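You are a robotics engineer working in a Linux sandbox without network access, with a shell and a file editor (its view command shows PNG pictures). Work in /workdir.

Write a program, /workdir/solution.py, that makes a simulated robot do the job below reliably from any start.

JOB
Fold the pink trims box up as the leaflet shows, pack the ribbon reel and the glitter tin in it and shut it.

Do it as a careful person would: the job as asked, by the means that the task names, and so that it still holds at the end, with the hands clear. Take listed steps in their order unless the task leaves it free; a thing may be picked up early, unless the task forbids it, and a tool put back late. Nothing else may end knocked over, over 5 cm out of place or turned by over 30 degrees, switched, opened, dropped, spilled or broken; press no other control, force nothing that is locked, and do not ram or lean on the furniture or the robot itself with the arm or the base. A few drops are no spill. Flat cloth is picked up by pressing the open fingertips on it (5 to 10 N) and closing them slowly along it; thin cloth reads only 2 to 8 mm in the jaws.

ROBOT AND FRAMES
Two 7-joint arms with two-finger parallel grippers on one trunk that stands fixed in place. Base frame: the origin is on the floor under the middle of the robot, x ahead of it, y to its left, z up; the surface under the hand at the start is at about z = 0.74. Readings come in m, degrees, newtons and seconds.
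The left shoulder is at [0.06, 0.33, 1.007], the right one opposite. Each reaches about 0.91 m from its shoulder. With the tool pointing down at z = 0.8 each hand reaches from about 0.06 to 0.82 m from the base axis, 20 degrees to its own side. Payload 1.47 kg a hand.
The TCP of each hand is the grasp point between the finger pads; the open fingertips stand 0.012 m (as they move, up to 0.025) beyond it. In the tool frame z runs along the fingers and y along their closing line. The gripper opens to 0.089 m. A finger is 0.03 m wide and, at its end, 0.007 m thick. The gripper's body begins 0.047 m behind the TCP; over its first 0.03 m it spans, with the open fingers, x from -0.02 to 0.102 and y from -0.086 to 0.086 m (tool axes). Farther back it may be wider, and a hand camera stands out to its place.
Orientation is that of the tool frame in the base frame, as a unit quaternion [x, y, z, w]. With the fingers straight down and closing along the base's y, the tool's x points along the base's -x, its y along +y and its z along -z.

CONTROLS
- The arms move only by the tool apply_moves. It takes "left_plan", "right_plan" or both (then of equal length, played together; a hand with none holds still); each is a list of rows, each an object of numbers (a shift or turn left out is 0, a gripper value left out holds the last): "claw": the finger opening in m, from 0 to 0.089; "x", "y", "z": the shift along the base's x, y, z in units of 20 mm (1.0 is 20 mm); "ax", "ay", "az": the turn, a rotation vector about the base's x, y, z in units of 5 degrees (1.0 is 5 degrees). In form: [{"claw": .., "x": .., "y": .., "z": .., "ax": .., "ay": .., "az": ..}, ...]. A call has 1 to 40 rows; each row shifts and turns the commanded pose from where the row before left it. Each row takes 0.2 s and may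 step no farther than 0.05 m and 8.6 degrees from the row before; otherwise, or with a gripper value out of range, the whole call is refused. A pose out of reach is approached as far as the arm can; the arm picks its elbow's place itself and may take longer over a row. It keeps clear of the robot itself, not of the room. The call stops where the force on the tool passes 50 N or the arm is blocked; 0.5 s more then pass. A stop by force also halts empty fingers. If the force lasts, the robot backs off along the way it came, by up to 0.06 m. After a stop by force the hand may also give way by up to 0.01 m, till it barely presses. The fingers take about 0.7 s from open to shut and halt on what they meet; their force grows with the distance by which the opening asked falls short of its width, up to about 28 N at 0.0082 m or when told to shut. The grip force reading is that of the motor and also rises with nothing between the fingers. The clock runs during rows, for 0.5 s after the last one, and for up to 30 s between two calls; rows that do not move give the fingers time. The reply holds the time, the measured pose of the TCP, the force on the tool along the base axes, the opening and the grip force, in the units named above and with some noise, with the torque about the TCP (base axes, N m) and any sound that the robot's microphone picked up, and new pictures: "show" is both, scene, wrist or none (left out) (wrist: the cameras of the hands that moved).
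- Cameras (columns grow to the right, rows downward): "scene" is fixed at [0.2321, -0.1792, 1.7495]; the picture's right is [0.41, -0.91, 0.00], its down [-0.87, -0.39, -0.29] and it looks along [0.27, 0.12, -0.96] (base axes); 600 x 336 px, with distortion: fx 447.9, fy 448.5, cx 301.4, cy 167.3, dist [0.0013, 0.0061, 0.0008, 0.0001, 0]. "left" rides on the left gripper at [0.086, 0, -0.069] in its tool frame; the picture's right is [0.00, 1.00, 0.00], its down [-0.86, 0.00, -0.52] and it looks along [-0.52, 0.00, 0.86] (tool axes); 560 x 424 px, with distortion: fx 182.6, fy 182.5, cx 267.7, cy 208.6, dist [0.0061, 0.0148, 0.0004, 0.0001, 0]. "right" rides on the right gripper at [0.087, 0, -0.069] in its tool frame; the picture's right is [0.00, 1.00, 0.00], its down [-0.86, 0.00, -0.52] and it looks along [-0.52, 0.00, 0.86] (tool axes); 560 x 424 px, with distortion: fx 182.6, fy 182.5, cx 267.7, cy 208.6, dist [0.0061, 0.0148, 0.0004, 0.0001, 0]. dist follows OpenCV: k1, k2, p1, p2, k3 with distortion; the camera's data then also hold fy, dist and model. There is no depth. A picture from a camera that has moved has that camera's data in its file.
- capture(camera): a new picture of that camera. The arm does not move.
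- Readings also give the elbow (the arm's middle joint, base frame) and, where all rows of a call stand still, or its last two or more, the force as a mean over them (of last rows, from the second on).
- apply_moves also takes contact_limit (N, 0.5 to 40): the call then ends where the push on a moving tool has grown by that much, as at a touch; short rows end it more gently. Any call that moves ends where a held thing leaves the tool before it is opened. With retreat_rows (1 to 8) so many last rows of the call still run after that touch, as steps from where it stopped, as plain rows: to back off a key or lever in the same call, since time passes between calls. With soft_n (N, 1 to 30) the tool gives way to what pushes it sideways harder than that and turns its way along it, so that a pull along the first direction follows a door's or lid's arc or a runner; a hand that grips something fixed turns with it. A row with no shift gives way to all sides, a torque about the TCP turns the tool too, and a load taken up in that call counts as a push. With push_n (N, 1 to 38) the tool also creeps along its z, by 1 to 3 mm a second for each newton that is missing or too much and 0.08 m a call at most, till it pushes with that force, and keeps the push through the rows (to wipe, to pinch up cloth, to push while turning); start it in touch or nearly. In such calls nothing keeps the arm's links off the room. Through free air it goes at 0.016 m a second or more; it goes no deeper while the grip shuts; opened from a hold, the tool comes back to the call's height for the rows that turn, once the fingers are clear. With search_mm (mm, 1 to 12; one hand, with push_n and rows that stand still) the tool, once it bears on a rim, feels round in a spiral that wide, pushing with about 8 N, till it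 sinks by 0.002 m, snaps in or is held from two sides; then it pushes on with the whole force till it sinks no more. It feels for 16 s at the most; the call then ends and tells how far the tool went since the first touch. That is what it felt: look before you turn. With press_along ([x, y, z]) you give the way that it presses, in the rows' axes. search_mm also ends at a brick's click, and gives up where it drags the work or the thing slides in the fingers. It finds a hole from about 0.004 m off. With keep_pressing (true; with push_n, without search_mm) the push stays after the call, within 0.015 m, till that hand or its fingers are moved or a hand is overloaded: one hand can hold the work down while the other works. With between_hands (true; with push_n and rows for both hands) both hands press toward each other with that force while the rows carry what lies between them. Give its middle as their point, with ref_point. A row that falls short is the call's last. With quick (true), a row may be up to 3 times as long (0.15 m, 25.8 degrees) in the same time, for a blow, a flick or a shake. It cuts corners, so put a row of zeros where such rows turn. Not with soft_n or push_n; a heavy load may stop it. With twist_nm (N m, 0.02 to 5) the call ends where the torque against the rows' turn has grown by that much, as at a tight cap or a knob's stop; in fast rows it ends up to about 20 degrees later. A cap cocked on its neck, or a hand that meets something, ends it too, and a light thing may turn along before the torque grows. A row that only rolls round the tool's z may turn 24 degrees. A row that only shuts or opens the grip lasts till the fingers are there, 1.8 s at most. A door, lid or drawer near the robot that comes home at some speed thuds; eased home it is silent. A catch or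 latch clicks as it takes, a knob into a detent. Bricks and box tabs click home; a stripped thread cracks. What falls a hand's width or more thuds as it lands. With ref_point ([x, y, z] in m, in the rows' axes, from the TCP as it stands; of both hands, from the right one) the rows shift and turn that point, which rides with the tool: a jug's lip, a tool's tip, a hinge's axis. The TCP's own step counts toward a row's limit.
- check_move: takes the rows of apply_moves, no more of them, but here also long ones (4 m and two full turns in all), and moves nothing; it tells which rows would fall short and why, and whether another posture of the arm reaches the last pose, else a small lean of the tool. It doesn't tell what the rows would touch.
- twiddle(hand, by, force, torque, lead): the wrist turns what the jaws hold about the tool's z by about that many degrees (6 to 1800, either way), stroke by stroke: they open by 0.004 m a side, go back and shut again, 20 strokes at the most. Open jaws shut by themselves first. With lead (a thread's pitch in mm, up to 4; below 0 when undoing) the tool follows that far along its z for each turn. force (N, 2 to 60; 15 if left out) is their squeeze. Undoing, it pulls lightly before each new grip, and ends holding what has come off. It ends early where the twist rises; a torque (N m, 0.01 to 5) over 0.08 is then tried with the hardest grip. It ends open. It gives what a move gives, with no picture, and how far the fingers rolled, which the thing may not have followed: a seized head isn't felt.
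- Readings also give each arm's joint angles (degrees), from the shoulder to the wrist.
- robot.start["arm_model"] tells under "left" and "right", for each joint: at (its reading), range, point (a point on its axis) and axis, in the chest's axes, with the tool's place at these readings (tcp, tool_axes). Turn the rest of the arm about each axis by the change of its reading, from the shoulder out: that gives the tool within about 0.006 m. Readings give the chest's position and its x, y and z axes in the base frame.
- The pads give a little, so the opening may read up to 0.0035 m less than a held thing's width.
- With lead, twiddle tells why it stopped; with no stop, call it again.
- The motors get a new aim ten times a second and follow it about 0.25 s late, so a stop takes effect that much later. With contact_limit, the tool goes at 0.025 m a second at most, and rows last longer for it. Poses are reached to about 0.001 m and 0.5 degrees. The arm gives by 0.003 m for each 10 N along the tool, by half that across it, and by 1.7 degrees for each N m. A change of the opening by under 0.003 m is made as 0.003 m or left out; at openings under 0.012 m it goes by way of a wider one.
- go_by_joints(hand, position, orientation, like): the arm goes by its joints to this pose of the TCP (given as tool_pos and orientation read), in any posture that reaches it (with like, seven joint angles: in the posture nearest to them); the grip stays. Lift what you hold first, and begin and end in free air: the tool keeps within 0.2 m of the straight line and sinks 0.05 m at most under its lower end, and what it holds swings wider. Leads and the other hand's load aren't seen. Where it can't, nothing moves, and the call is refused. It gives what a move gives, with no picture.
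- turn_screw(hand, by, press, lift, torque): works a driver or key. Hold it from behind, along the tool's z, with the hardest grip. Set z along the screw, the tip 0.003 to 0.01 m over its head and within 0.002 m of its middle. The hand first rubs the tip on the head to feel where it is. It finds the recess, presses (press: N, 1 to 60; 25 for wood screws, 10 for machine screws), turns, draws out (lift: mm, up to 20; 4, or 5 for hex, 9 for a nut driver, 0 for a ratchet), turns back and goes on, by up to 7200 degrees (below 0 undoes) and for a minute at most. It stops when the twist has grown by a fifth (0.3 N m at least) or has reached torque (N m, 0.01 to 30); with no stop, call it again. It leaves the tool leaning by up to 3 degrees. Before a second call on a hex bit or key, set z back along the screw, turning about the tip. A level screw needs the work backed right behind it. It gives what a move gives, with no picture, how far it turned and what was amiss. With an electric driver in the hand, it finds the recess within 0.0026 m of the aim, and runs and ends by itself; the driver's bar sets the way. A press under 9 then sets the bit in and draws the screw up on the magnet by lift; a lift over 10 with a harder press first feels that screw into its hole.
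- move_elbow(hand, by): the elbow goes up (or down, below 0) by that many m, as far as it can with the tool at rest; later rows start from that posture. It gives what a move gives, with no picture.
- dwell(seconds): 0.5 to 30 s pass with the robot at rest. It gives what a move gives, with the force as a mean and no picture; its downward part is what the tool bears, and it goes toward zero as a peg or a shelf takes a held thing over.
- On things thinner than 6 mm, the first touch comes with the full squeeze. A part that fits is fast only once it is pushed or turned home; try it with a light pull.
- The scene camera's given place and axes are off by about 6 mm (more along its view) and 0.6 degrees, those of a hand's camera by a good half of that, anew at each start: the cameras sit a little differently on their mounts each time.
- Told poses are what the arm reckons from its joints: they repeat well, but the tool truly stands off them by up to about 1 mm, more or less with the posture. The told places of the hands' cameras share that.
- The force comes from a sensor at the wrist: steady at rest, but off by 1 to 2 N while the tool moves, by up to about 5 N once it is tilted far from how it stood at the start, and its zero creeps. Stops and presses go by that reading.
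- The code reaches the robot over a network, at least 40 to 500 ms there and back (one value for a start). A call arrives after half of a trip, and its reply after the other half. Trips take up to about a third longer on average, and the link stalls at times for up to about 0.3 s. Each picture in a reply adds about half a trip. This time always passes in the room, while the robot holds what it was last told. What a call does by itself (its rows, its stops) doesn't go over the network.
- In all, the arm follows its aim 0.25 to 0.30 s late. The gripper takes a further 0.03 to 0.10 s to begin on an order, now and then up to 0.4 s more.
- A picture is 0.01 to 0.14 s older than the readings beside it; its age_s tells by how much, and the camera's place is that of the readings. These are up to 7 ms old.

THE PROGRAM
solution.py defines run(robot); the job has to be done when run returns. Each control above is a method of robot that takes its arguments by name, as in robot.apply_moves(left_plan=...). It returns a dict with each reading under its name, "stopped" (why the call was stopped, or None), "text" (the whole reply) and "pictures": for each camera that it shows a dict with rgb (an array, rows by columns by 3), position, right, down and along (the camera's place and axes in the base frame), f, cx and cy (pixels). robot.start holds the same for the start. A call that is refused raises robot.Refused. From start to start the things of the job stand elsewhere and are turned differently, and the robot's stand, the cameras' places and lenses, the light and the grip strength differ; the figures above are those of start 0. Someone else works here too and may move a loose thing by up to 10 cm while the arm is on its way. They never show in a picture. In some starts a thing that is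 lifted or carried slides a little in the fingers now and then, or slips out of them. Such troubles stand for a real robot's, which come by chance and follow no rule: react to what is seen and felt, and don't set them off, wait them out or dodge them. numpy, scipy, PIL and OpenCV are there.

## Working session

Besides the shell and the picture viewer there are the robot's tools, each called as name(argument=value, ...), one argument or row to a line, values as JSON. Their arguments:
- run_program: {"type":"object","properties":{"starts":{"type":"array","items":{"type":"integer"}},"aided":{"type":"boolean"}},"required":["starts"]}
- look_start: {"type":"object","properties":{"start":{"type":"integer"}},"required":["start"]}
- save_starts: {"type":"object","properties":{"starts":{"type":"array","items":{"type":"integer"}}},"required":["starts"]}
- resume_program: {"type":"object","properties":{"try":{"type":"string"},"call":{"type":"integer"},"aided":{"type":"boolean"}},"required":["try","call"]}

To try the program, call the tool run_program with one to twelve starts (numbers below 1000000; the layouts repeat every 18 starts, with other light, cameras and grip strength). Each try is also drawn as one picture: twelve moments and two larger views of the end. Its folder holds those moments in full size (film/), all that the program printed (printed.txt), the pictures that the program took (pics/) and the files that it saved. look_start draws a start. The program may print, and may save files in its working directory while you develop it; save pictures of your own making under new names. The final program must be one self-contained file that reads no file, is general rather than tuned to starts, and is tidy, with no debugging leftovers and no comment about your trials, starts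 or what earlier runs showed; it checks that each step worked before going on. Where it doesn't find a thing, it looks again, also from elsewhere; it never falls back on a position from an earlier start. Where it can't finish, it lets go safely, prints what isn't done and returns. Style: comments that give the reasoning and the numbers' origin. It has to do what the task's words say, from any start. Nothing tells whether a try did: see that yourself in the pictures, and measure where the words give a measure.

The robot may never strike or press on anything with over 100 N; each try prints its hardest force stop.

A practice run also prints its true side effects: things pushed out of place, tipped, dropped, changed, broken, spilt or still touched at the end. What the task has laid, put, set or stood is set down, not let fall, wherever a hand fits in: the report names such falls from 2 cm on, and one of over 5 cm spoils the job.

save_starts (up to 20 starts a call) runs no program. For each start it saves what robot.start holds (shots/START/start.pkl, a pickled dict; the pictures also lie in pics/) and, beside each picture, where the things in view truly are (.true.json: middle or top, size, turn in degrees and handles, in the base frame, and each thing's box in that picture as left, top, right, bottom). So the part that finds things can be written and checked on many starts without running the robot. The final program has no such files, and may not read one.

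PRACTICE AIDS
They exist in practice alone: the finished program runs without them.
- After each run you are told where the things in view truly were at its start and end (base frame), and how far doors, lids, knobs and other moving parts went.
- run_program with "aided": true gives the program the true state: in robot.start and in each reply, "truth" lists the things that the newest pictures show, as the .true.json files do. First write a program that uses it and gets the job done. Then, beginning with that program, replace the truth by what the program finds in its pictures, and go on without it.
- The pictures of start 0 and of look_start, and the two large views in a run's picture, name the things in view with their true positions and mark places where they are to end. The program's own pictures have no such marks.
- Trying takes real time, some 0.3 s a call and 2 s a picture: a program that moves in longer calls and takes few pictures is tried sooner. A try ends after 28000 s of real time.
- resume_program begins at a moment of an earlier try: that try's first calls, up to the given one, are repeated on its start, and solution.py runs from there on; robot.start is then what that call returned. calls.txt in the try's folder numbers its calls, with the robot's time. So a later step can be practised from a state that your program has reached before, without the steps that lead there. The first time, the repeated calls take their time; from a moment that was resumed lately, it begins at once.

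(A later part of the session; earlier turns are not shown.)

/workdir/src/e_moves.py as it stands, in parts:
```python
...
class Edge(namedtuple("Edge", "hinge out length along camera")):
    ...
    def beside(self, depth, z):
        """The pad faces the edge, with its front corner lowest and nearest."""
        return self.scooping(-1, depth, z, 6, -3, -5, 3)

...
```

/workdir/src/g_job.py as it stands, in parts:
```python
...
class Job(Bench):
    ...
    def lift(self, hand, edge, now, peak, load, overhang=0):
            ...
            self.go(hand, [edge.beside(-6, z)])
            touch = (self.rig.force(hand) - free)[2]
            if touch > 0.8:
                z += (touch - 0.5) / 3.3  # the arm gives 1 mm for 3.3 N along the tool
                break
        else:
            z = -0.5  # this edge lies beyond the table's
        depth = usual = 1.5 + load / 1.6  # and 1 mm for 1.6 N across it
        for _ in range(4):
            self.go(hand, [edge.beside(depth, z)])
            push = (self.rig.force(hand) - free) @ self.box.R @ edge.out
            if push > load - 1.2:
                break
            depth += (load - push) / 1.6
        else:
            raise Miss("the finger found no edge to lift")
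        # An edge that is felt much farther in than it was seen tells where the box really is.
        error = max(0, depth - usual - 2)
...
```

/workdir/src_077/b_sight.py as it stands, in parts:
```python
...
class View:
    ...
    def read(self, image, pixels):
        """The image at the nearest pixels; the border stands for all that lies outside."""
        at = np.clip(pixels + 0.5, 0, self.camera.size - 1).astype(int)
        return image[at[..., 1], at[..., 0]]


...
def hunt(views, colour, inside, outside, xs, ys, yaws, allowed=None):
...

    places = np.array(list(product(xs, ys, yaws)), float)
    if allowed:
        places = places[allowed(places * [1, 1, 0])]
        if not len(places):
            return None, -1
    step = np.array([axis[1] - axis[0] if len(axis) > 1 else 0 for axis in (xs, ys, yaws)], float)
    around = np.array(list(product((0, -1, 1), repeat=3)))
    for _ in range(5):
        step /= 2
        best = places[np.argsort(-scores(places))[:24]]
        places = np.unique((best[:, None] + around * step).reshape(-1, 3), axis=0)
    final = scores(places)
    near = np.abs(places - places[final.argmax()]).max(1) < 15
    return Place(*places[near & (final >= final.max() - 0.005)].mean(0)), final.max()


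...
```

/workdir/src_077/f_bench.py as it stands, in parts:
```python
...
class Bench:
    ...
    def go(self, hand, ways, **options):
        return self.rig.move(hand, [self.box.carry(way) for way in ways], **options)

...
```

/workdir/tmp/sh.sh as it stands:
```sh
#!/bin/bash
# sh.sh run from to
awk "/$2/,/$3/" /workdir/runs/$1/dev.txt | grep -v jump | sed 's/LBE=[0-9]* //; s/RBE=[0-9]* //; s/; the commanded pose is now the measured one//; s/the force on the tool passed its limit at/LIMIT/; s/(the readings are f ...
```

```bash
cd /workdir; tmp/sh.sh 092_start308 "lid up" "end real" 200
```

```text
#483 lid up [    0.  -7007.6]
#484   r tip[  0.  -43.9 136.3] e[ 0.  -0.6 -0.4] F[-0.2  0.8  0. ] w89 BW=91 FW=90 IW=97 LFE=90 LLW=99 LS=89 lid=42 LF=77 RLW=99 RS=90 WT=82 box[ 0.2 -6.7]
#485   r tip[ -0.1 -14.9 123.6] e[-0.2 -1.3  0.5] F[-1.1 -0.7  2. ] w27 BW=88 FW=90 IW=97 LFE=90 LLW=99 LS=89 lid=47 LF=133 RLW=99 RS=90 WT=82 box[ 0.2 -6.2] :: row 12: LEFT
#486   r tip[  0.  -13.8 123.7] e[ 0.1 -0.1  0.5] F[-0.  -0.9  2.3] w27 BW=87 FW=90 IW=97 LFE=90 LLW=99 LS=89 lid=48 LF=133 RLW=99 RS=90 WT=82 box[ 0.2 -5.8]
#487   l tip[ 92.2 -24.1  31. ] e[ 0.1  0.3 -0.6] F[ 0.8  0.7 -0.4] w24
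#488   l tip[ 91.6 -73.5  81.1] e[-0.3 -0.3 -0.7] F[ 0.7  0.5 -0.2] w24
#489   l tip[  92.7 -193.4  121.1] e[ 0.7 -0.1 -0.8] F[ 1.   0.6 -0.3] w24
#491   r tip[  0.3 -23.8 104.8] e[0.3 0.1 0.3] F[-0.6 -0.4  2. ] w24 BW=88 FW=90 IW=97 LFE=90 LLW=99 LS=89 lid=59 LF=138 RLW=99 RS=90 WT=82 box[ 0.5 -2.3]
#492   r tip[ -0.1 -34.2  71.9] e[-0.1 -0.1  0.5] F[-1.2  0.7  0.6] w22 BW=91 FW=90 IW=97 LFE=90 LLW=99 LS=89 lid=76 LF=140 RLW=99 RS=90 WT=82 box[0.1 1.5]
#493   r tip[  0.6 -47.7  71.3] e[ 0.5 -0.3  0.1] F[-0.1  0.   0.3] w41 BW=91 FW=90 IW=97 LFE=90 LLW=99 LS=89 lid=78 LF=98 RLW=99 RS=90 WT=82 box[0.6 2.3]
#494   r tip[ -0.1 -70.9  66.4] e[-0.1  0.   0.1] F[0.1 1.1 0.9] w89 BW=91 FW=90 IW=97 LFE=90 LLW=99 LS=89 lid=78 LF=98 RLW=99 RS=90 WT=82 box[ 0.5 -0.2]
#495   r tip[  0.1 -79.9  43.5] e[0.  0.7 0.2] F[-0.8  0.   1.1] w89 BW=90 FW=90 IW=97 LFE=90 LLW=99 LS=89 lid=86 LF=93 RLW=99 RS=90 WT=82 box[ 0.9 -5.2]
#496   r tip[ -0.  -80.5  31.5] e[-0.1  0.3 -0. ] F[-0.6  0.7  1.7] w89 BW=91 FW=90 IW=97 LFE=90 LLW=99 LS=90 lid=92 LF=88 RLW=99 RS=90 WT=82 box[ 0.9 -5.2]
#500   r tip[  0.9 -78.7  56.8] e[0.8 0.1 0.1] F[-0.4  0.1 -0.4] w89 BW=88 FW=90 IW=97 LFE=90 LLW=99 LS=90 lid=92 LF=88 RLW=99 RS=90 WT=82 box[ 0.9 -5.2]
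#501   r tip[  0.3 -78.4 294.5] e[0.2 0.4 0. ] F[-0.4  0.6 -0.4] w89
#507   l tip[ 145.2 -555.3  229.4] e[ 0.2  0.1 -0.5] F[0.6 0.6 0.1] w89
#512 survey 461 -195 -177.9 share 0.89/784 err[ 0.3 -1. ] -0.2 | FW=88/90 WT=82/82 IW=97/97 BW=83/88 lid=94/92 LF=90/88 RS=90/90 RLW=91/99 RBE=90/92 RFE=90/? LS=90/90 LLW=89/99 LBE=90/92 LFE=90/? | be
#513 ===== end real 314 sim 1220
```

```bash
cd /workdir && tmp/sh.sh 092_start308 "=====" "lid up" 200 | head -90
```

```text
#369 ===== shut the lid 0 real 0 sim 830
#369   place [458.6 -60.  180. ] spare 0, here 0
#369   place [458.6 -45.  160. ] spare 0, here 0
#369   place [ 458.6 -105.   180. ] spare 23, here 0
#369   place [458.6 -75.  200. ] spare 6, here 0
#369   place [458.6 -90.  160. ] spare 9, here 0
#369   place [458.6 -60.  140. ] spare 0, here 0
#369   place [ 458.6 -150.   180. ] spare 25, here 0
#369   place [458.6 -75.  220. ] spare 0, here 0
#369   place [ 458.6 -120.   200. ] spare 9, here 0
#369   place [ 458.6 -135.   160. ] spare 13, here 0
#369   place [ 458.6 -105.   140. ] spare 5, here 0
#369   place [ 458.6 -195.   180. ] spare 27, here 0
#369 plan left  score 35 spare 35
#371   l tip[ 163.3 -413.3  217.6] e[-0.4  0.1 -0.1] F[0.9 1.  0.4] w36
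#373 glance 461 -65 179.7 share 0.84/64 err[ 1.1 -0.6] -0.0
#374   l tip[ 95.    0.2 108.4] e[ 0.5  0.2 -0. ] F[0.4 0.7 0.1] w36
#375   l tip[94.9  0.1 72.9] e[ 0.4  0.1 -0.1] F[ 0.4  0.5 -0.2] w36
#376   l tip[94.8 -0.1 27.6] e[ 0.3 -0.1 -0.4] F[0.4 0.7 0.5] w36
#377   l tip[91.7  0.1 27.6] e[ 0.3  0.1 -0.2] F[0.8 1.2 0.2] w3
#378   l tip[ 94.2 130.9  27.3] e[ 1.  -0.3 -0.9] F[0.8 0.6 0.1] w3
#379   l tip[91.2  0.1 28.7] e[-0.1  0.1 -0.8] F[0.8 0.5 0.3] w46
#380   l tip[ 91.4  -0.  109.8] e[0.1 0.  0.5] F[0.5 0.8 0. ] w46
#384 survey 459 -195 180.0 share 0.95/406 err[-0.3 -1. ] -0.1 | FW=89/90 WT=82/82 IW=97/97 LF=75/77 RS=89/90 RLW=98/99 RBE=92/93 RFE=90/90 LS=89/89 LLW=98/99 LBE=92/92 LFE=90/90
#384 plan right hinge[ 0.  71.5] along[-1.  0.] cam[-1.  0.] score 22 spare 28 hold [ 91.5 -18.   32. ] z[  0.  69. -72.] x[  0. -72. -69.]
#386   l tip[ 159.  -545.2  217.4] e[ 0.2 -0.  -0.3] F[0.6 0.7 0. ] w36
#388 glance 459 -197 180.3 share 0.86/153 err[0.2 1. ] 0.2
#389   l tip[ 94.  -17.5  77.3] e[-0.5  0.5  0.2] F[ 0.8  0.5 -0.4] w36
#390   l tip[ 94.2 -18.3  31.5] e[-0.3 -0.3 -0.6] F[ 0.9  0.4 -0.4] w36
#391   l tip[ 91.4 -18.3  31.4] e[-0.1 -0.4 -0.5] F[ 1.1  0.5 -0.2] w3
#393 glance 462 -195 180.0 share 0.89/138 err[-2.   0.1] -0.6
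#394   r tip[ -4.3 221.7 113.6] e[-0.5  0.3  0.2] F[ 0.7 -0.5 -0.3] w89
#394 OFFSET [0, 7, 0]
#395   r tip[ -3.8 243.4  60.2] e[-0.   0.3 -0.2] F[ 0.4 -0.6 -0.5] w89
#396   r tip[ -4.  224.2  13.5] e[-0.3 -0.3  0.1] F[ 0.2 -0.4 -0.3] w89
#397   r tip[ -3.6 222.7   6.1] e[0.1 0.1 0.5] F[ 0.3 -0.4  2.2] w89
#398   r tip[ -3.5 213.    6.1] e[ 0.3  0.4 -0.1] F[0.4 0.8 0.9] w89
#399   r tip[ -3.7 211.8   6.2] e[0.1 1.  0. ] F[0.2 1.3 2.1] w89
#400   r tip[ -3.5 210.4   6. ] e[ 0.4  1.  -0.2] F[1.6 1.3 2.6] w89
#401   r tip[ -3.7 208.9   6.4] e[0.2 0.9 0.2] F[2.  1.6 2.2] w89
#401 MISS the finger found no edge to lift
#402   r tip[ -3.4 208.  277.8] e[ 0.4  0.  -0.4] F[ 0.6 -0.3 -0.2] w89
#404   l tip[ 91.7 -26.7  32.3] e[-0.2 -0.2 -0.5] F[ 0.8  0.3 -0.2] w46
#405   l tip[ 91.9 -27.2 292.9] e[ 0.  -0.6 -0.3] F[ 1.1  0.7 -0.4] w46
#411   l tip[ 155.1 -553.7  229.4] e[ 0.3 -0.2 -0.5] F[0.5 0.8 0.6] w89
#416 survey 460 -194 -179.4 share 0.91/867 err[ 0.2 -0.9] 0.0 | FW=88/90 WT=82/82 IW=97/97 LF=75/77 RS=90/90 RLW=98/99 RBE=91/93 RFE=90/? LS=89/89 LLW=99/99 LBE=90/92 LFE=90/? | best 0/0/77:6002 0/0/4
#416 ===== shut the lid 1 real 74 sim 921
#416 plan right  score 15 spare 24 hold [ 91.5 -30.   28. ] z[  0.  34. -94.] x[  0. -94. -34.]
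#418   l tip[ 154.2 -545.2  217.9] e[0.  0.  0.2] F[1.3 1.  0.1] w36
#420 glance 460 -196 -179.6 share 0.79/160 err[-0.3  1.3] -0.2
#421   l tip[ 94.8 -30.   73.2] e[ 0.1 -0.   0.2] F[1.  0.7 0.1] w36
#422   l tip[ 94.9 -29.9  27.4] e[ 0.3  0.1 -0.6] F[ 1.   0.5 -0.2] w36
#423   l tip[ 91.9 -30.4  27.1] e[ 0.4 -0.5 -0.7] F[0.7 0.7 0.2] w3
#424   r tip[222.6 364.7 217.9] e[-0.4  0.5  0.2] F[ 0.1 -0.  -0.4] w0
#426 glance 460 -195 -178.9 share 0.82/76 err[0.1 0.6] 0.1
#427   r tip[122.5  95.2 108.9] e[-0.5  0.   0.5] F[ 0.1  0.2 -0.1] w0
#428   r tip[62.8 37.  22.5] e[-0.6  0.4  0.5] F[-0.1  0.4 -0.2] w0
#430   r tip[ 67.6 103.5  22. ] e[-0.5  0.2 -0. ] F[ 0.1  0.1 -0.3] w0
#431   r tip[ 67.5 102.9 108.8] e[-0.6 -0.4  0.4] F[ 0.3 -0.5 -0.6] w0
#433   l tip[ 91.6 -30.7  28.4] e[-0.2  0.4 -0.6] F[0.8 0.5 0. ] w46
#434   l tip[ 92.  -31.5 110.5] e[ 0.3 -0.4  0.3] F[ 0.9  0.5 -0.3] w46
#437   r tip[224.4 363.  230.4] e[-0.2  0.1  0.5] F[-0.2 -0.3 -0.3] w89
#439 survey 461 -194 -179.1 share 0.96/405 err[-0.4 -0.6] -0.1 | FW=89/90 WT=82/82 IW=97/97 LF=75/77 RS=90/90 RLW=98/99 RBE=93/97 RFE=90/? LS=89/89 LLW=98/99 LBE=92/92 LFE=90/90 | best 93:0 80:-8 70:-
#439 plan right  score 27 spare 35 hold [-91.5 -30.   28. ] z[  0.  34. -94.] x[  0. -94. -34.]
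#441   l tip[ 152.2 -546.2  217.4] e[ 0.   0.1 -0.3] F[ 0.6  1.  -0.1] w36
#443 glance 460 -196 -179.3 share 0.73/122 err[0.1 1.3] -0.3
#444   l tip[-94.6 -29.6  72.9] e[-0.1  0.3 -0.1] F[1.7 0.7 0.2] w36
#445   l tip[-93.9 -30.   27.5] e[ 0.6 -0.  -0.5] F[0.9 0.6 0.1] w36
#446   l tip[-91.2 -29.9  27.2] e[ 0.2 -0.  -0.6] F[ 1.3  0.3 -0.1] w3
#447   r tip[225.8 362.8 218. ] e[-0.5  0.1  0.3] F[-0.  -0.1 -0.1] w0
#449 glance 465 -197 -180.7 share 0.76/34 err[-3.8  1.7] -1.9
#450   r tip[-125.9   94.6  109. ] e[-0.8  0.2  0.6] F[ 0.1  0.  -0.4] w0
#451   r tip[-62.6  36.7  22.6] e[-0.8 -0.4  0.6] F[ 0.7 -0.3 -0.2] w0
#453   r tip[-66.4 101.1  22.6] e[0.1 0.3 0.6] F[-0.1 -0.3  0. ] w0
#454   r tip[-66.5 101.  108. ] e[0.1 0.2 0.2] F[ 0.1 -0.2 -0.6] w0
#456   l tip[-87.2 -35.2  28.4] e[ 0.1 -0.1 -0.6] F[ 0.9  0.7 -0.2] w46
#457   l tip[-87.2 -35.5 109.8] e[ 0.2 -0.4 -0.4] F[0.9 0.6 0.1] w46
#460   r tip[220.5 365.4 230.2] e[-0.8  0.2  0.3] F[ 0.2 -0.4 -0.1] w89
#462 survey 461 -195 -178.8 share 0.96/413 err[-0.1 -0.8] 0.1 | FW=89/90 WT=82/82 IW=97/97 LF=75/77 RS=90/90 RLW=98/99 RBE=93/97 RFE=90/? LS=90/89 LLW=98/99 LBE=94/96 LFE=90/90 | best 93:0 80:-19 70:-
#462 plan right hinge[ 0.  71.5] along[-1.  0.] cam[-1.  0.] score 1 spare 26 hold [ 91.5 -18.   32. ] z[  0.  69. -72.] x[  0. -72. -69.]
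#464   l tip[ 149.7 -547.7  216.8] e[-0.2  0.1 -0.9] F[0.6 0.8 0.1] w36
#466 glance 462 -197 -178.8 share 0.82/156 err[-0.4  1.2] 0.1
#467   l tip[ 93.8 -17.8  77.3] e[-0.7  0.1  0.2] F[ 1.   0.4 -0.5] w36
#468   l tip[ 94.8 -17.6  32.1] e[0.3 0.3 0. ] F[ 0.6  0.2 -0.3] w36
#469   l tip[ 91.6 -18.2  31.3] e[ 0.1 -0.5 -0.6] F[ 1.2  0.7 -0.7] w3
#471 glance 464 -195 -178.9 share 0.89/135 err[-2.   0.3] -0.5
#472   r tip[ -3.5 222.1 113.4] e[0.1 0.5 0. ] F[ 0.2 -0.3 -0.1] w89
#472 OFFSET [0, 7, 0]
#473   r tip[ -3.1 242.7  60.1] e[ 0.6  0.2 -0.3] F[ 0.5 -0.3 -0.5] w89
#474   r tip[ -3.8 225.   13.2] e[ 0.   0.4 -0.2] F[ 0.2 -0.4 -0.2] w89
```

```bash
cd /workdir && python - <<'E'
s=open('src/g_job.py').read()
s=s.replace("""        for _ in range(4):
            self.go(hand, [edge.beside(depth, z)])""","""        for _ in range(5):
            self.go(hand, [edge.beside(depth, z)])""")
open('src/g_job.py','w').write(s)
E
cat > solution.py <<'E'
import sys; sys.path.insert(0,'/workdir/src')
from g_job import *
Dev.resume=('077_start307',383); Dev.offset2=[0,-4,0]; Dev.tries=2
E
```

```text
(no output)
```

resume_program(
  try="077_start307",
  call=383,
  aided=true,
)

```text
start 307: the program ran to its end; ended at 1056 s after 65 calls; force stops 0; side effects: none; picture: runs/093_start307/film.png
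truly, at the start (base frame, m): pink trims box middle [0.593, -0.159, 0.741], turned 144.0 degrees; ribbon reel middle [0.617, 0.14, 0.755], turned 53.0 degrees; pink trims box inside top [0.592, -0.16, 0.743], turned 144.0 degrees; glitter tin middle [0.545, 0.194, 0.754], turned 53.0 degrees; ribbon board middle [0.581, 0.167, 0.743], turned 53.0 degrees; pink trims box right back ear middle [0.441, -0.169, 0.741], turned to 0.0 degrees (shut 90.0, open 0.0); pink trims box right lid wing middle [0.393, -0.253, 0.741], turned to 0.0 degrees (shut 90.0, open 0.0); pink trims box right side middle [0.498, -0.089, 0.741], turned to -0.0 degrees (shut 90.0, open 0.0); pink trims box back wall middle [0.536, -0.238, 0.741], turned to -0.0 degrees (shut 90.0, open 0.0); pink trims box right front ear middle [0.555, -0.011, 0.741], turned to -0.0 degrees (shut 90.0, open 0.0); pink trims box lid middle [0.481, -0.314, 0.741], turned to -0.0 degrees (shut 90.0, open 0.0); pink trims box lid flap middle [0.429, -0.385, 0.741], turned to 0.0 degrees (shut 90.0, open 0.0); pink trims box left back ear middle [0.632, -0.307, 0.741], turned to 0.0 degrees (shut 90.0, open 0.0); pink trims box left lid wing middle [0.566, -0.379, 0.741], turned to 0.0 degrees (shut 90.0, open 0.0); pink trims box front wall middle [0.651, -0.079, 0.741], turned to -0.0 degrees (shut 90.0, open 0.0); pink trims box inner wall middle [0.686, -0.031, 0.741], turned to -0.0 degrees (shut 90.0, open 0.0)
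truly, at the end (base frame, m): ribbon board middle [0.581, 0.167, 0.743], turned 53.0 degrees
truly, parts that move: pink trims box right back ear turns from 90 (shut) to 0 (open) degrees: 0 at the start, 0 to 162 on the way, 89.5 at the end; pink trims box right lid wing turns from 90 (shut) to 0 (open) degrees: 0 at the start, 0 to 172 on the way, 98.2 at the end; pink trims box right side turns from 90 (shut) to 0 (open) degrees: -0 at the start, -0 to 127.2 on the way, 89.7 at the end; pink trims box back wall turns from 90 (shut) to 0 (open) degrees: -0 at the start, -0.1 to 90.5 on the way, 87.8 at the end; pink trims box right front ear turns from 90 (shut) to 0 (open) degrees: -0 at the start, -0 to 143 on the way, 89.6 at the end; pink trims box lid turns from 90 (shut) to 0 (open) degrees: -0 at the start, -0.1 to 94.8 on the way, 94.8 at the end; pink trims box lid flap turns from 90 (shut) to 0 (open) degrees: 0 at the start, 0 to 129.1 on the way, 85 at the end; pink trims box left back ear turns from 90 (shut) to 0 (open) degrees: 0 at the start, 0 to 159.7 on the way, 89.5 at the end
The box is folded, packed and shut.
```

```bash
cd /workdir; tmp/sh.sh 093_start307 "lid up" "end real" 200
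```

```text
#417 lid up [    0.  -7326.4]
#418   r tip[  0.3 -43.7 137.3] e[ 0.4 -0.4  0.6] F[0.  0.4 1.2] w89 BW=90 FW=90 IW=97 LFE=90 LLW=99 LS=90 lid=46 LF=76 RLW=98 RS=90 WT=82 box[0.1 3.8]
#419   r tip[  0.3 -14.1 123.8] e[ 0.1 -0.6  0.7] F[ 1.1 -0.6  2.5] w26 BW=88 FW=90 IW=97 LFE=90 LLW=99 LS=90 lid=50 LF=117 RLW=98 RS=90 WT=82 box[0.4 4.7]
#420   l tip[ 92.3 -12.8  31.4] e[ 0.1  0.1 -0. ] F[-1.  -0.6  0.8] w24
#421   l tip[ 91.8 -61.5  81.7] e[0.1 0.2 0.1] F[-1.  -0.8  0.3] w24
#422   l tip[  92.4 -182.3  121.3] e[ 0.7 -0.7 -0.3] F[-0.7 -0.6  0.6] w24
#424   r tip[ -0.2 -24.7 105.3] e[-0.2  0.3  1.2] F[ 0.6 -0.1  1.6] w26 BW=90 FW=90 IW=97 LFE=90 LLW=99 LS=90 lid=60 LF=114 RLW=98 RS=90 WT=82 box[0.1 8.6]
#425   r tip[  0.2 -35.3  71. ] e[ 0.1 -0.1  0.5] F[ 0.2 -0.2  1. ] w24 BW=90 FW=90 IW=97 LFE=90 LLW=99 LS=90 lid=77 LF=110 RLW=98 RS=90 WT=82 box[ 0.8 12. ] :: row 8: LEFT
#426   r tip[  0.2 -35.5  70.6] e[ 0.2 -0.4  0.2] F[-0.2  0.3  1. ] w24 BW=90 FW=90 IW=97 LFE=90 LLW=99 LS=90 lid=78 LF=109 RLW=98 RS=90 WT=82 box[ 0.6 12.1]
#427   r tip[  0.6 -48.6  71.5] e[ 0.7 -1.2  0.2] F[-0.   0.2  1.1] w41 BW=87 FW=90 IW=97 LFE=90 LLW=99 LS=90 lid=83 LF=94 RLW=98 RS=90 WT=82 box[ 0.7 10.7]
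#428   r tip[  0.1 -70.4  66.9] e[0.1 0.3 0.6] F[-0.1  0.8  0.8] w89 BW=87 FW=90 IW=97 LFE=90 LLW=99 LS=90 lid=82 LF=94 RLW=98 RS=90 WT=82 box[0.5 7.2]
#429   r tip[  0.6 -80.4  43.1] e[ 0.7  0.1 -0.3] F[0.4 0.5 0.4] w89 BW=87 FW=90 IW=97 LFE=90 LLW=99 LS=90 lid=89 LF=90 RLW=98 RS=90 WT=82 box[-0.1 -0.6]
#430   r tip[ -0.1 -80.9  31.9] e[-0.2 -0.2  0.3] F[0.5 0.3 1.8] w89 BW=88 FW=90 IW=97 LFE=90 LLW=99 LS=90 lid=94 LF=86 RLW=98 RS=90 WT=82 box[-0.2 -0.5]
#434   r tip[  0.3 -78.8  57.4] e[ 0.3 -0.   0.6] F[0.1 0.7 0. ] w89 BW=88 FW=90 IW=97 LFE=90 LLW=99 LS=90 lid=95 LF=85 RLW=98 RS=90 WT=82 box[-0.2 -0.5]
#435   r tip[  0.9 -78.9 282.4] e[  1.   -0.1 -11.6] F[-0.1  0.1 -0.1] w89 :: right hand out of reach, approached as far as the arm can: row 7 (row 7: the arm is stretched; short by 0.012 m and 0.0 de
#436   r tip[  6.3 -78.3 294.7] e[ 0.6 -0.9  0.1] F[0.2 0.9 0.4] w89
#442   l tip[ 146.3 -453.1  229.8] e[ 0.4  0.2 -0.1] F[ 0.1 -0.3  0.6] w89
#447 survey 592 -25 -160.1 share 0.92/809 err[ 0.2 -0.6] -0.0 | FW=88/90 WT=82/82 IW=97/97 BW=83/88 lid=94/95 LF=90/85 RS=89/90 RLW=90/98 RBE=84/90 RFE=90/? LS=90/90 LLW=90/99 LBE=85/90 LFE=90/? | bes
#448 ===== end real 925 sim 1056
```

```bash
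cd /workdir && cp -r src src_093 && cat tmp/build.py && python tmp/build.py tmp/final.py && awk 'length>120{print FILENAME": "FNR": "$0}' tmp/final.py; cat src/b_arm.py src/d_plan.py
```

```text
import re,sys
out=[]
for name in "a_geom b_arm b_sight c_rig d_plan e_moves f_bench g_job".split():
    lines=[]
    for line in open(f'/workdir/src/{name}.py').read().split('\n'):
        if line.strip()=='#DEV': break
        if re.match(r'from \w+ import \*',line) or line.rstrip().endswith('#DEV') or line.strip()=='FITLOG(locals())': continue
        lines.append(line.replace(', show="wrist"',''))
    out.append('\n'.join(lines).strip('\n'))
text='\n\n\n'.join(out)+'\n'
open(sys.argv[1] if len(sys.argv)>1 else '/workdir/tmp/built.py','w').write(text)
print(text.count('\n'),'lines')
1864 lines
tmp/final.py: 1089:         (25, 5), (50, 5), (70, 0), (90, 0), (105, 0), (120, 0), (135, -4), (150, -8), (150, -8), (135, -12), (122, -17), (110, -22))]
tmp/final.py: 1292:                 views = [self.rig.view("scene"), self.look_at(self.box.to_room(50 * V), [self.box.R @ U, self.box.R @ -U])]
tmp/final.py: 1735:         spots = find_discs(view, self.box, self.angles, floor, lambda points: np.linalg.norm(points - spot, axis=1) < 20)
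from a_geom import *

# ---------------------------------------------------------------------------------------
# The arms. The robot keeps clear of itself only by stopping short, and not of the room at
# all, so postures are chosen beforehand on a model made of balls.

CAMERA_MOUNT = np.array([86.0, 0, -69])
# Tool x, y, z and radius: the camera, its bracket, the body's front corner, the body and the wrist.
BODY_BALLS = np.array([(*CAMERA_MOUNT, 24), (55, 0, -100, 16), (14, 0, -62, 24), (0, 0, -80, 38),
                       (0, 0, -115, 42), (0, 0, -155, 42), (0, 0, -200, 45), (0, 0, -247, 48)])
HAND_RADII = np.concatenate([[14, 14, 16, 16, 18, 18, 20, 20], BODY_BALLS[:, 3]])
ARM_RADII = np.concatenate([HAND_RADII, [55, 45, 42, 42, 50, 70, 60, 60, 60, 70]])
# The robot's own guard keeps a hand farther from the other upper arm and shoulder than their size calls for.
BERTHS = np.concatenate([ARM_RADII[:-4], [80, 85, 90, 135]])
FINGER_BALLS, SHOULDER_BALLS = 6, 3  # the first and the last so many


def hand_balls(p, R, width):
    """Centres of the balls that cover a hand (fingers, knuckles and the rest) for any number of poses."""
    p, R, width = np.reshape(p, (-1, 3)), np.reshape(R, (-1, 3, 3)), np.ravel(width)
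    local = np.zeros((len(p), len(HAND_RADII), 3))
    local[:, :6, 1] = (width[:, None] / 2 + [2, 2, 4, 4, 8, 8]) * np.tile([1, -1], 3)
    local[:, :6, 2] = tip_reach(width)[:, None] - [16, 16, 37, 37, 58, 58]
    local[:, 6:8, 1] = np.outer(25 + 0.46 * width, [1, -1])
    local[:, 6:8, 2] = -58
    local[:, 8:] = BODY_BALLS[:, :3]
    return p[:, None] + local @ R.transpose(0, 2, 1)


def underside(way):
    """The height of a hand's lowest part."""
    return (hand_balls(*way[:3])[0, :, 2] - HAND_RADII).min()


class Arm:
    def __init__(self, start, hand):
        model = start["arm_model"][hand]
        axes = np.array(start["chest axes"])
        origin = np.array(start["chest position"]) * 1000 - TABLE * Z
        self.zero = np.array(model["at"], float)
        self.limits = np.array(model["range"], float)
        self.points = np.array(model["point"]) * 1000 @ axes + origin
        self.axes = np.array([unit(axis) for axis in model["axis"]]) @ axes
        self.tcp = np.array(model["tcp"]) * 1000 @ axes + origin
        self.tool = Rotation.from_matrix((np.array(model["tool_axes"]) @ axes).T).as_matrix()
        self.skew = np.array([np.cross(np.eye(3), axis) for axis in self.axes])
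        # The two arms are alike but count their odd joints in opposite senses.
        self.sense = np.sign(self.axes[0, 2])

    def forward(self, joints):
        """TCP, tool axes, joint points and joint axes for rows of joint angles."""
        change = np.reshape(joints, (-1, 7)) - self.zero
        R, shift = np.tile(np.eye(3), (len(change), 1, 1)), np.zeros((len(change), 3))
        points, axes = np.zeros((2, len(change), 7, 3))
        for i, skew in enumerate(self.skew):
            points[:, i], axes[:, i] = R @ self.points[i] + shift, R @ self.axes[i]
            angle = change[:, i, None, None]
            R = R @ (np.eye(3) + sin(angle) * skew + (1 - cos(angle)) * (skew @ skew))
            shift = points[:, i] - R @ self.points[i]
        return R @ self.tcp + shift, R @ self.tool, points, axes

    def solve(self, p, R, swivel):
        """Joint angles for poses, with the elbow swung `swivel` degrees out of the upright
        plane, and the ease of each posture: the degrees it has to spare (below 0: not reached)."""
        p, R = np.reshape(p, (-1, 3)), np.reshape(R, (-1, 3, 3))
        out = p - 200 * R[:, :, 2] - self.points[0]
        joints = np.tile([0.0, 20, 0, 100, 0, 60, 0], (len(p), 1))
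        joints[:, 2] = swivel
        joints[:, 0] = self.sense * np.degrees(np.arctan2(out[:, 1], out[:, 0])) - joints[:, 2]
        free = [0, 1, 3, 4, 5]
        for _ in range(22):
            tcp, tool, points, axes = self.forward(joints)
            miss = np.hstack([p - tcp, 300 * (R[:, :, 2] - tool[:, :, 2])])
            slope = np.concatenate([np.cross(axes, tcp[:, None] - points),
                                    300 * np.cross(axes, tool[:, None, :, 2])], 2)[:, free]
            step = np.linalg.solve(slope @ slope.transpose(0, 2, 1) + 100 * np.eye(5),
                                   slope @ miss[..., None])[..., 0]
            joints[:, free] += np.degrees(step / np.maximum(1, np.abs(step).max(1) / 0.4)[:, None])
        # The last joint only rolls the tool, so it follows from the rest.
        _, tool, _, axes = self.forward(joints)
        have, want = tool[:, :, 0], R[:, :, 0]
        joints[:, 6] += np.degrees(np.arctan2((np.cross(have, want) * axes[:, 6]).sum(1),
                                              (have * want).sum(1)))
        joints = wrap(joints)
        spare = np.minimum(joints - self.limits[:, 0], self.limits[:, 1] - joints).min(1)
        # The elbow is straight at 23 degrees. The wrist is straight at 0, where the arm's own
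        # solver swings it about unforeseeably.
        ease = np.minimum.reduce([spare + 10, joints[:, 3] - 25, 1.5 * (joints[:, 5] - 5)])
        return joints, np.where((np.abs(miss).max(1) < 1.5) & (spare > 0), ease, -100.0)

    def balls(self, joints, width):
        tcp, tool, points, axes = self.forward(joints)
        wrist, elbow = points[:, 5], points[:, 3]
        side, back = -self.sense * axes[:, 5], -self.sense * axes[:, 4]
        links = [wrist, wrist + 70 * side, wrist + 75 * side + 80 * back,
                 wrist + 40 * side + 160 * back, wrist + 240 * back, *np.linspace(elbow, points[:, 1], 5)]
        return np.concatenate([hand_balls(tcp, tool, np.broadcast_to(width, len(tcp))),
                               np.stack(links, 1)], 1)


def gaps(balls, radii, points, sizes=0):
    """For each set of balls, the least gap to any of the given points (or balls of `sizes`)."""
    points = np.reshape(points, (-1, 3))
    flat, nearest = balls.reshape(-1, 3), []
    for part in np.array_split(flat, len(flat) * len(points) // 200000 + 1):  # in parts, to save memory
        squares = (part ** 2).sum(1)[:, None] + (points ** 2).sum(1) - 2 * part @ points.T
        nearest.append((np.sqrt(np.maximum(squares, 0)) - sizes).min(1, initial=1000))
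    return (np.concatenate(nearest).reshape(balls.shape[:2]) - radii).min(1)
from c_rig import *

# ---------------------------------------------------------------------------------------
# Choosing hands and postures, and getting there.

SWIVELS = (0, -35, 35, -65, 65)
# Where each hand waits: on its own side, above everything but the leaflet.
PARKS = {"left": (300, 350, 230), "right": (240, -560, 230)}
GOOD = 35.0  # so many degrees or mm to spare are as good as any more


class Room:
    """What stands in the way: the leaflet, and upright blocks (place, half sizes, height)."""

    def __init__(self):
        self.leaflet = None
        self.table_front = 0.0  # the table is known to reach so near to the robot
        self.blocks = {"mast": (Place(-95, 0, 0), (35, 35), 1500),
                       "left pedestal": (Place(60, 330, 0), (60, 60), 250),
                       "right pedestal": (Place(60, -330, 0), (60, 60), 250)}

    def gaps(self, points):
        """How far each point is from the nearest of them."""
        gap = np.inf
        for place, half, height in self.blocks.values():
            beyond = np.abs(place.from_room(points)) - [*half, height]
            gap = np.minimum(gap, np.linalg.norm(np.maximum(beyond, 0), axis=-1) + np.minimum(beyond.max(-1), 0))
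        if self.leaflet:
            # The sheet leans back on a stand, so all behind it counts as solid.
            local = self.leaflet.from_room(points)
            before = local @ unit(np.cross(LEAFLET_RISE, V))
            gap = np.minimum(gap, np.maximum.reduce(
                [before, np.abs(local[..., 1]) - LEAFLET_HALF, local[..., 2] - LEAFLET_RISE[2]]))
        return gap


# One way of doing a thing: poses in the box frame, what the doer needs to know of it, a
# handicap in degrees or mm to spare, and how many last poses come after the hold has ended.
Option = namedtuple("Option", "ways detail handicap alone", defaults=[None, 0.0, 0])
Choice = namedtuple("Choice", "hand option joints")
Plan = namedtuple("Plan", "work hold spare")


class Planner:
    def __init__(self, rig, room):
        self.rig, self.room = rig, room
        self.out = list(HANDS)  # the hands that are away from their waiting places
        self.latest = None  # the hand and swivel last brought out
        self.failed = []  # those with which the present step has gone wrong
        self.parks = {}
        for hand in HANDS:
            way = tips_at(PARKS[hand], upright(U), OPEN)
            self.parks[hand] = way, rig.arms[hand].solve(way.p, way.R, 0)[0][0]

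    def postures(self, hand, box, options, swivels):
        """All options that a hand can follow with one of the swivels, coming from its waiting
        place: their numbers, first joint angles, what they have to spare, handicaps and balls."""
        arm = self.rig.arms[hand]
        numbers = np.tile(np.arange(len(options)), len(swivels))
        swivels = np.repeat(swivels, len(options))
        p, R, width = (np.array([[way[i] for way in option.ways] for option in options])[numbers]
                       for i in range(3))
        joints, ease = arm.solve(box.to_room(p), box.R @ R, np.repeat(swivels, width.shape[1]))
        joints, ease = joints.reshape(*width.shape, 7), ease.reshape(width.shape).min(1)
        # Neighbouring poses must not lie on the two sides of a joint's dead zone.
        fit = (ease > 0) & (np.abs(np.diff(joints, axis=1)).max((1, 2), initial=0) < 120)
        # An elbow that is swung out stays on its side: where this model takes the upper arm
        # through the upright, the robot goes round it and winds the first joint to its end.
        fit &= (swivels == 0) | (joints[..., 1].min(1) * joints[..., 1].max(1) > 0)
        numbers, swivels, width, joints, ease = (values[fit] for values in (numbers, swivels, width, joints, ease))

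        parts = np.linspace(0.3, 0.85, 4)[:, None]
        path = np.concatenate([self.parks[hand][1] * (1 - parts) + joints[:, :1] * parts, joints], 1)
        balls = arm.balls(path, np.pad(width, [(0, 0), (4, 0)], "edge").ravel())
        waiting = self.rig.arms[other(hand)].balls(self.parks[other(hand)][1], OPEN)
        room = np.minimum.reduce([(self.room.gaps(balls) - ARM_RADII)[:, :-SHOULDER_BALLS].min(1),
                                  (balls[..., 2] - ARM_RADII)[:, FINGER_BALLS:].min(1),
                                  gaps(balls, BERTHS, waiting, BERTHS)])
        # The balls are a little larger than the robot, so a gap of nothing still has some to spare.
        spare = np.minimum(np.minimum(GOOD, ease), 2 * room.reshape(path.shape[:2]).min(1) + 15)
        handicaps = np.array([options[number].handicap + 0.08 * abs(swivel) + 12 * self.failed.count((hand, swivel))
                              for number, swivel in zip(numbers, swivels)])
        return numbers, joints[:, 0], spare, handicaps, balls.reshape(*path.shape[:2], len(ARM_RADII), 3)

    def choose(self, box, works, holds=None, pairing=None, hands=HANDS):
        """Pick a working hand and one of `works`, and for the other hand one of `holds`, so that
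        both have the most to spare. `pairing(work, points)` gives a further handicap for
        holding at each of the points."""
        best, plan = -np.inf, Plan(None, None, 0)
        if holds is not None:
            # Card that juts out over the table's edge cannot be pressed on.
            holds = [hold for hold in holds if hold.detail.side
                     or box.to_room(hold.detail.point)[0] > self.room.table_front]
            if not holds:
                return plan
        for hand in hands:
            numbers, joints, spare, handicaps, balls = self.postures(hand, box, works, SWIVELS)
            holding = None
            for i in np.argsort(handicaps - spare)[:16]:
                if spare[i] - handicaps[i] <= best or spare[i] <= 0:
                    continue
                work = Choice(hand, works[numbers[i]], joints[i])
                if holds is None:
                    best, plan = spare[i] - handicaps[i], Plan(work, None, spare[i])
                    continue
                holding = holding or self.postures(other(hand), box, holds, SWIVELS[:3])
                hold_numbers, hold_joints, hold_spare, hold_handicaps, hold_balls = holding
                shared = balls[i, :balls.shape[1] - work.option.alone]
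                apart = gaps(hold_balls[:, -1], BERTHS, shared, np.tile(BERTHS, len(shared)))
                least = np.minimum(np.minimum(hold_spare, spare[i]), 1.5 * apart)
                scores = np.where(least > 0, least - handicaps[i] - hold_handicaps, -np.inf)
                if pairing:
                    scores -= pairing(work.option.detail, np.array([hold.detail.point for hold in holds]))[hold_numbers]
                if scores.max(initial=-np.inf) > best:
                    top = scores.argmax()
                    hold = Choice(other(hand), holds[hold_numbers[top]], hold_joints[top])
                    best, plan = scores[top], Plan(work, hold, least[top])
        self.score = best  #DEV
        return plan

    def rise(self, hand, height):
        """Lift a hand until all of it is so high: straight up, unless the arm has to draw in."""
        for slope in (0, 0.4, 0.8):
            pose = self.rig.pose(hand)
            short = height - underside(pose)
            inward = unit((self.rig.arms[hand].points[0] - pose.p) * [1, 1, 0])
            if short < 10 or self.rig.strive(hand, short * (Z + slope * inward)):
                return

    def travel(self, hand, way, joints):
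        """Go by the joints; if the robot finds no way, go in two halves."""
        try:
            self.rig.jump(hand, way, joints)
        except Miss:
            if self.rig.reading["stopped"]:
                raise
            middle = (self.rig.joints(hand) + joints) / 2
            p, R, *_ = self.rig.arms[hand].forward(middle)
            self.rig.jump(hand, Way(p[0] + 40 * Z, R[0], way.width), middle)
            self.rig.jump(hand, way, joints)

    def withdraw(self, height, keep=None):
        """Send the hands back to their waiting places, the last to come going first."""
        for hand in [hand for hand in self.out[::-1] if hand != keep]:
            self.rise(hand, height)
            self.travel(hand, *self.parks[hand])
            self.out.remove(hand)

    def enter(self, box, choice):
        """Bring a hand from its waiting place to the first pose of its option."""
        if choice is None:
            raise Miss("no posture of the arms reaches there")
        way = box.carry(choice.option.ways[0])
        if abs(way.width - self.rig.aim[choice.hand].width) > 0.6:
            self.rig.shift(choice.hand, 0, way.width)
        self.out.append(choice.hand)
        self.latest = choice.hand, round(choice.joints[2])
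        self.travel(choice.hand, way, choice.joints)
```

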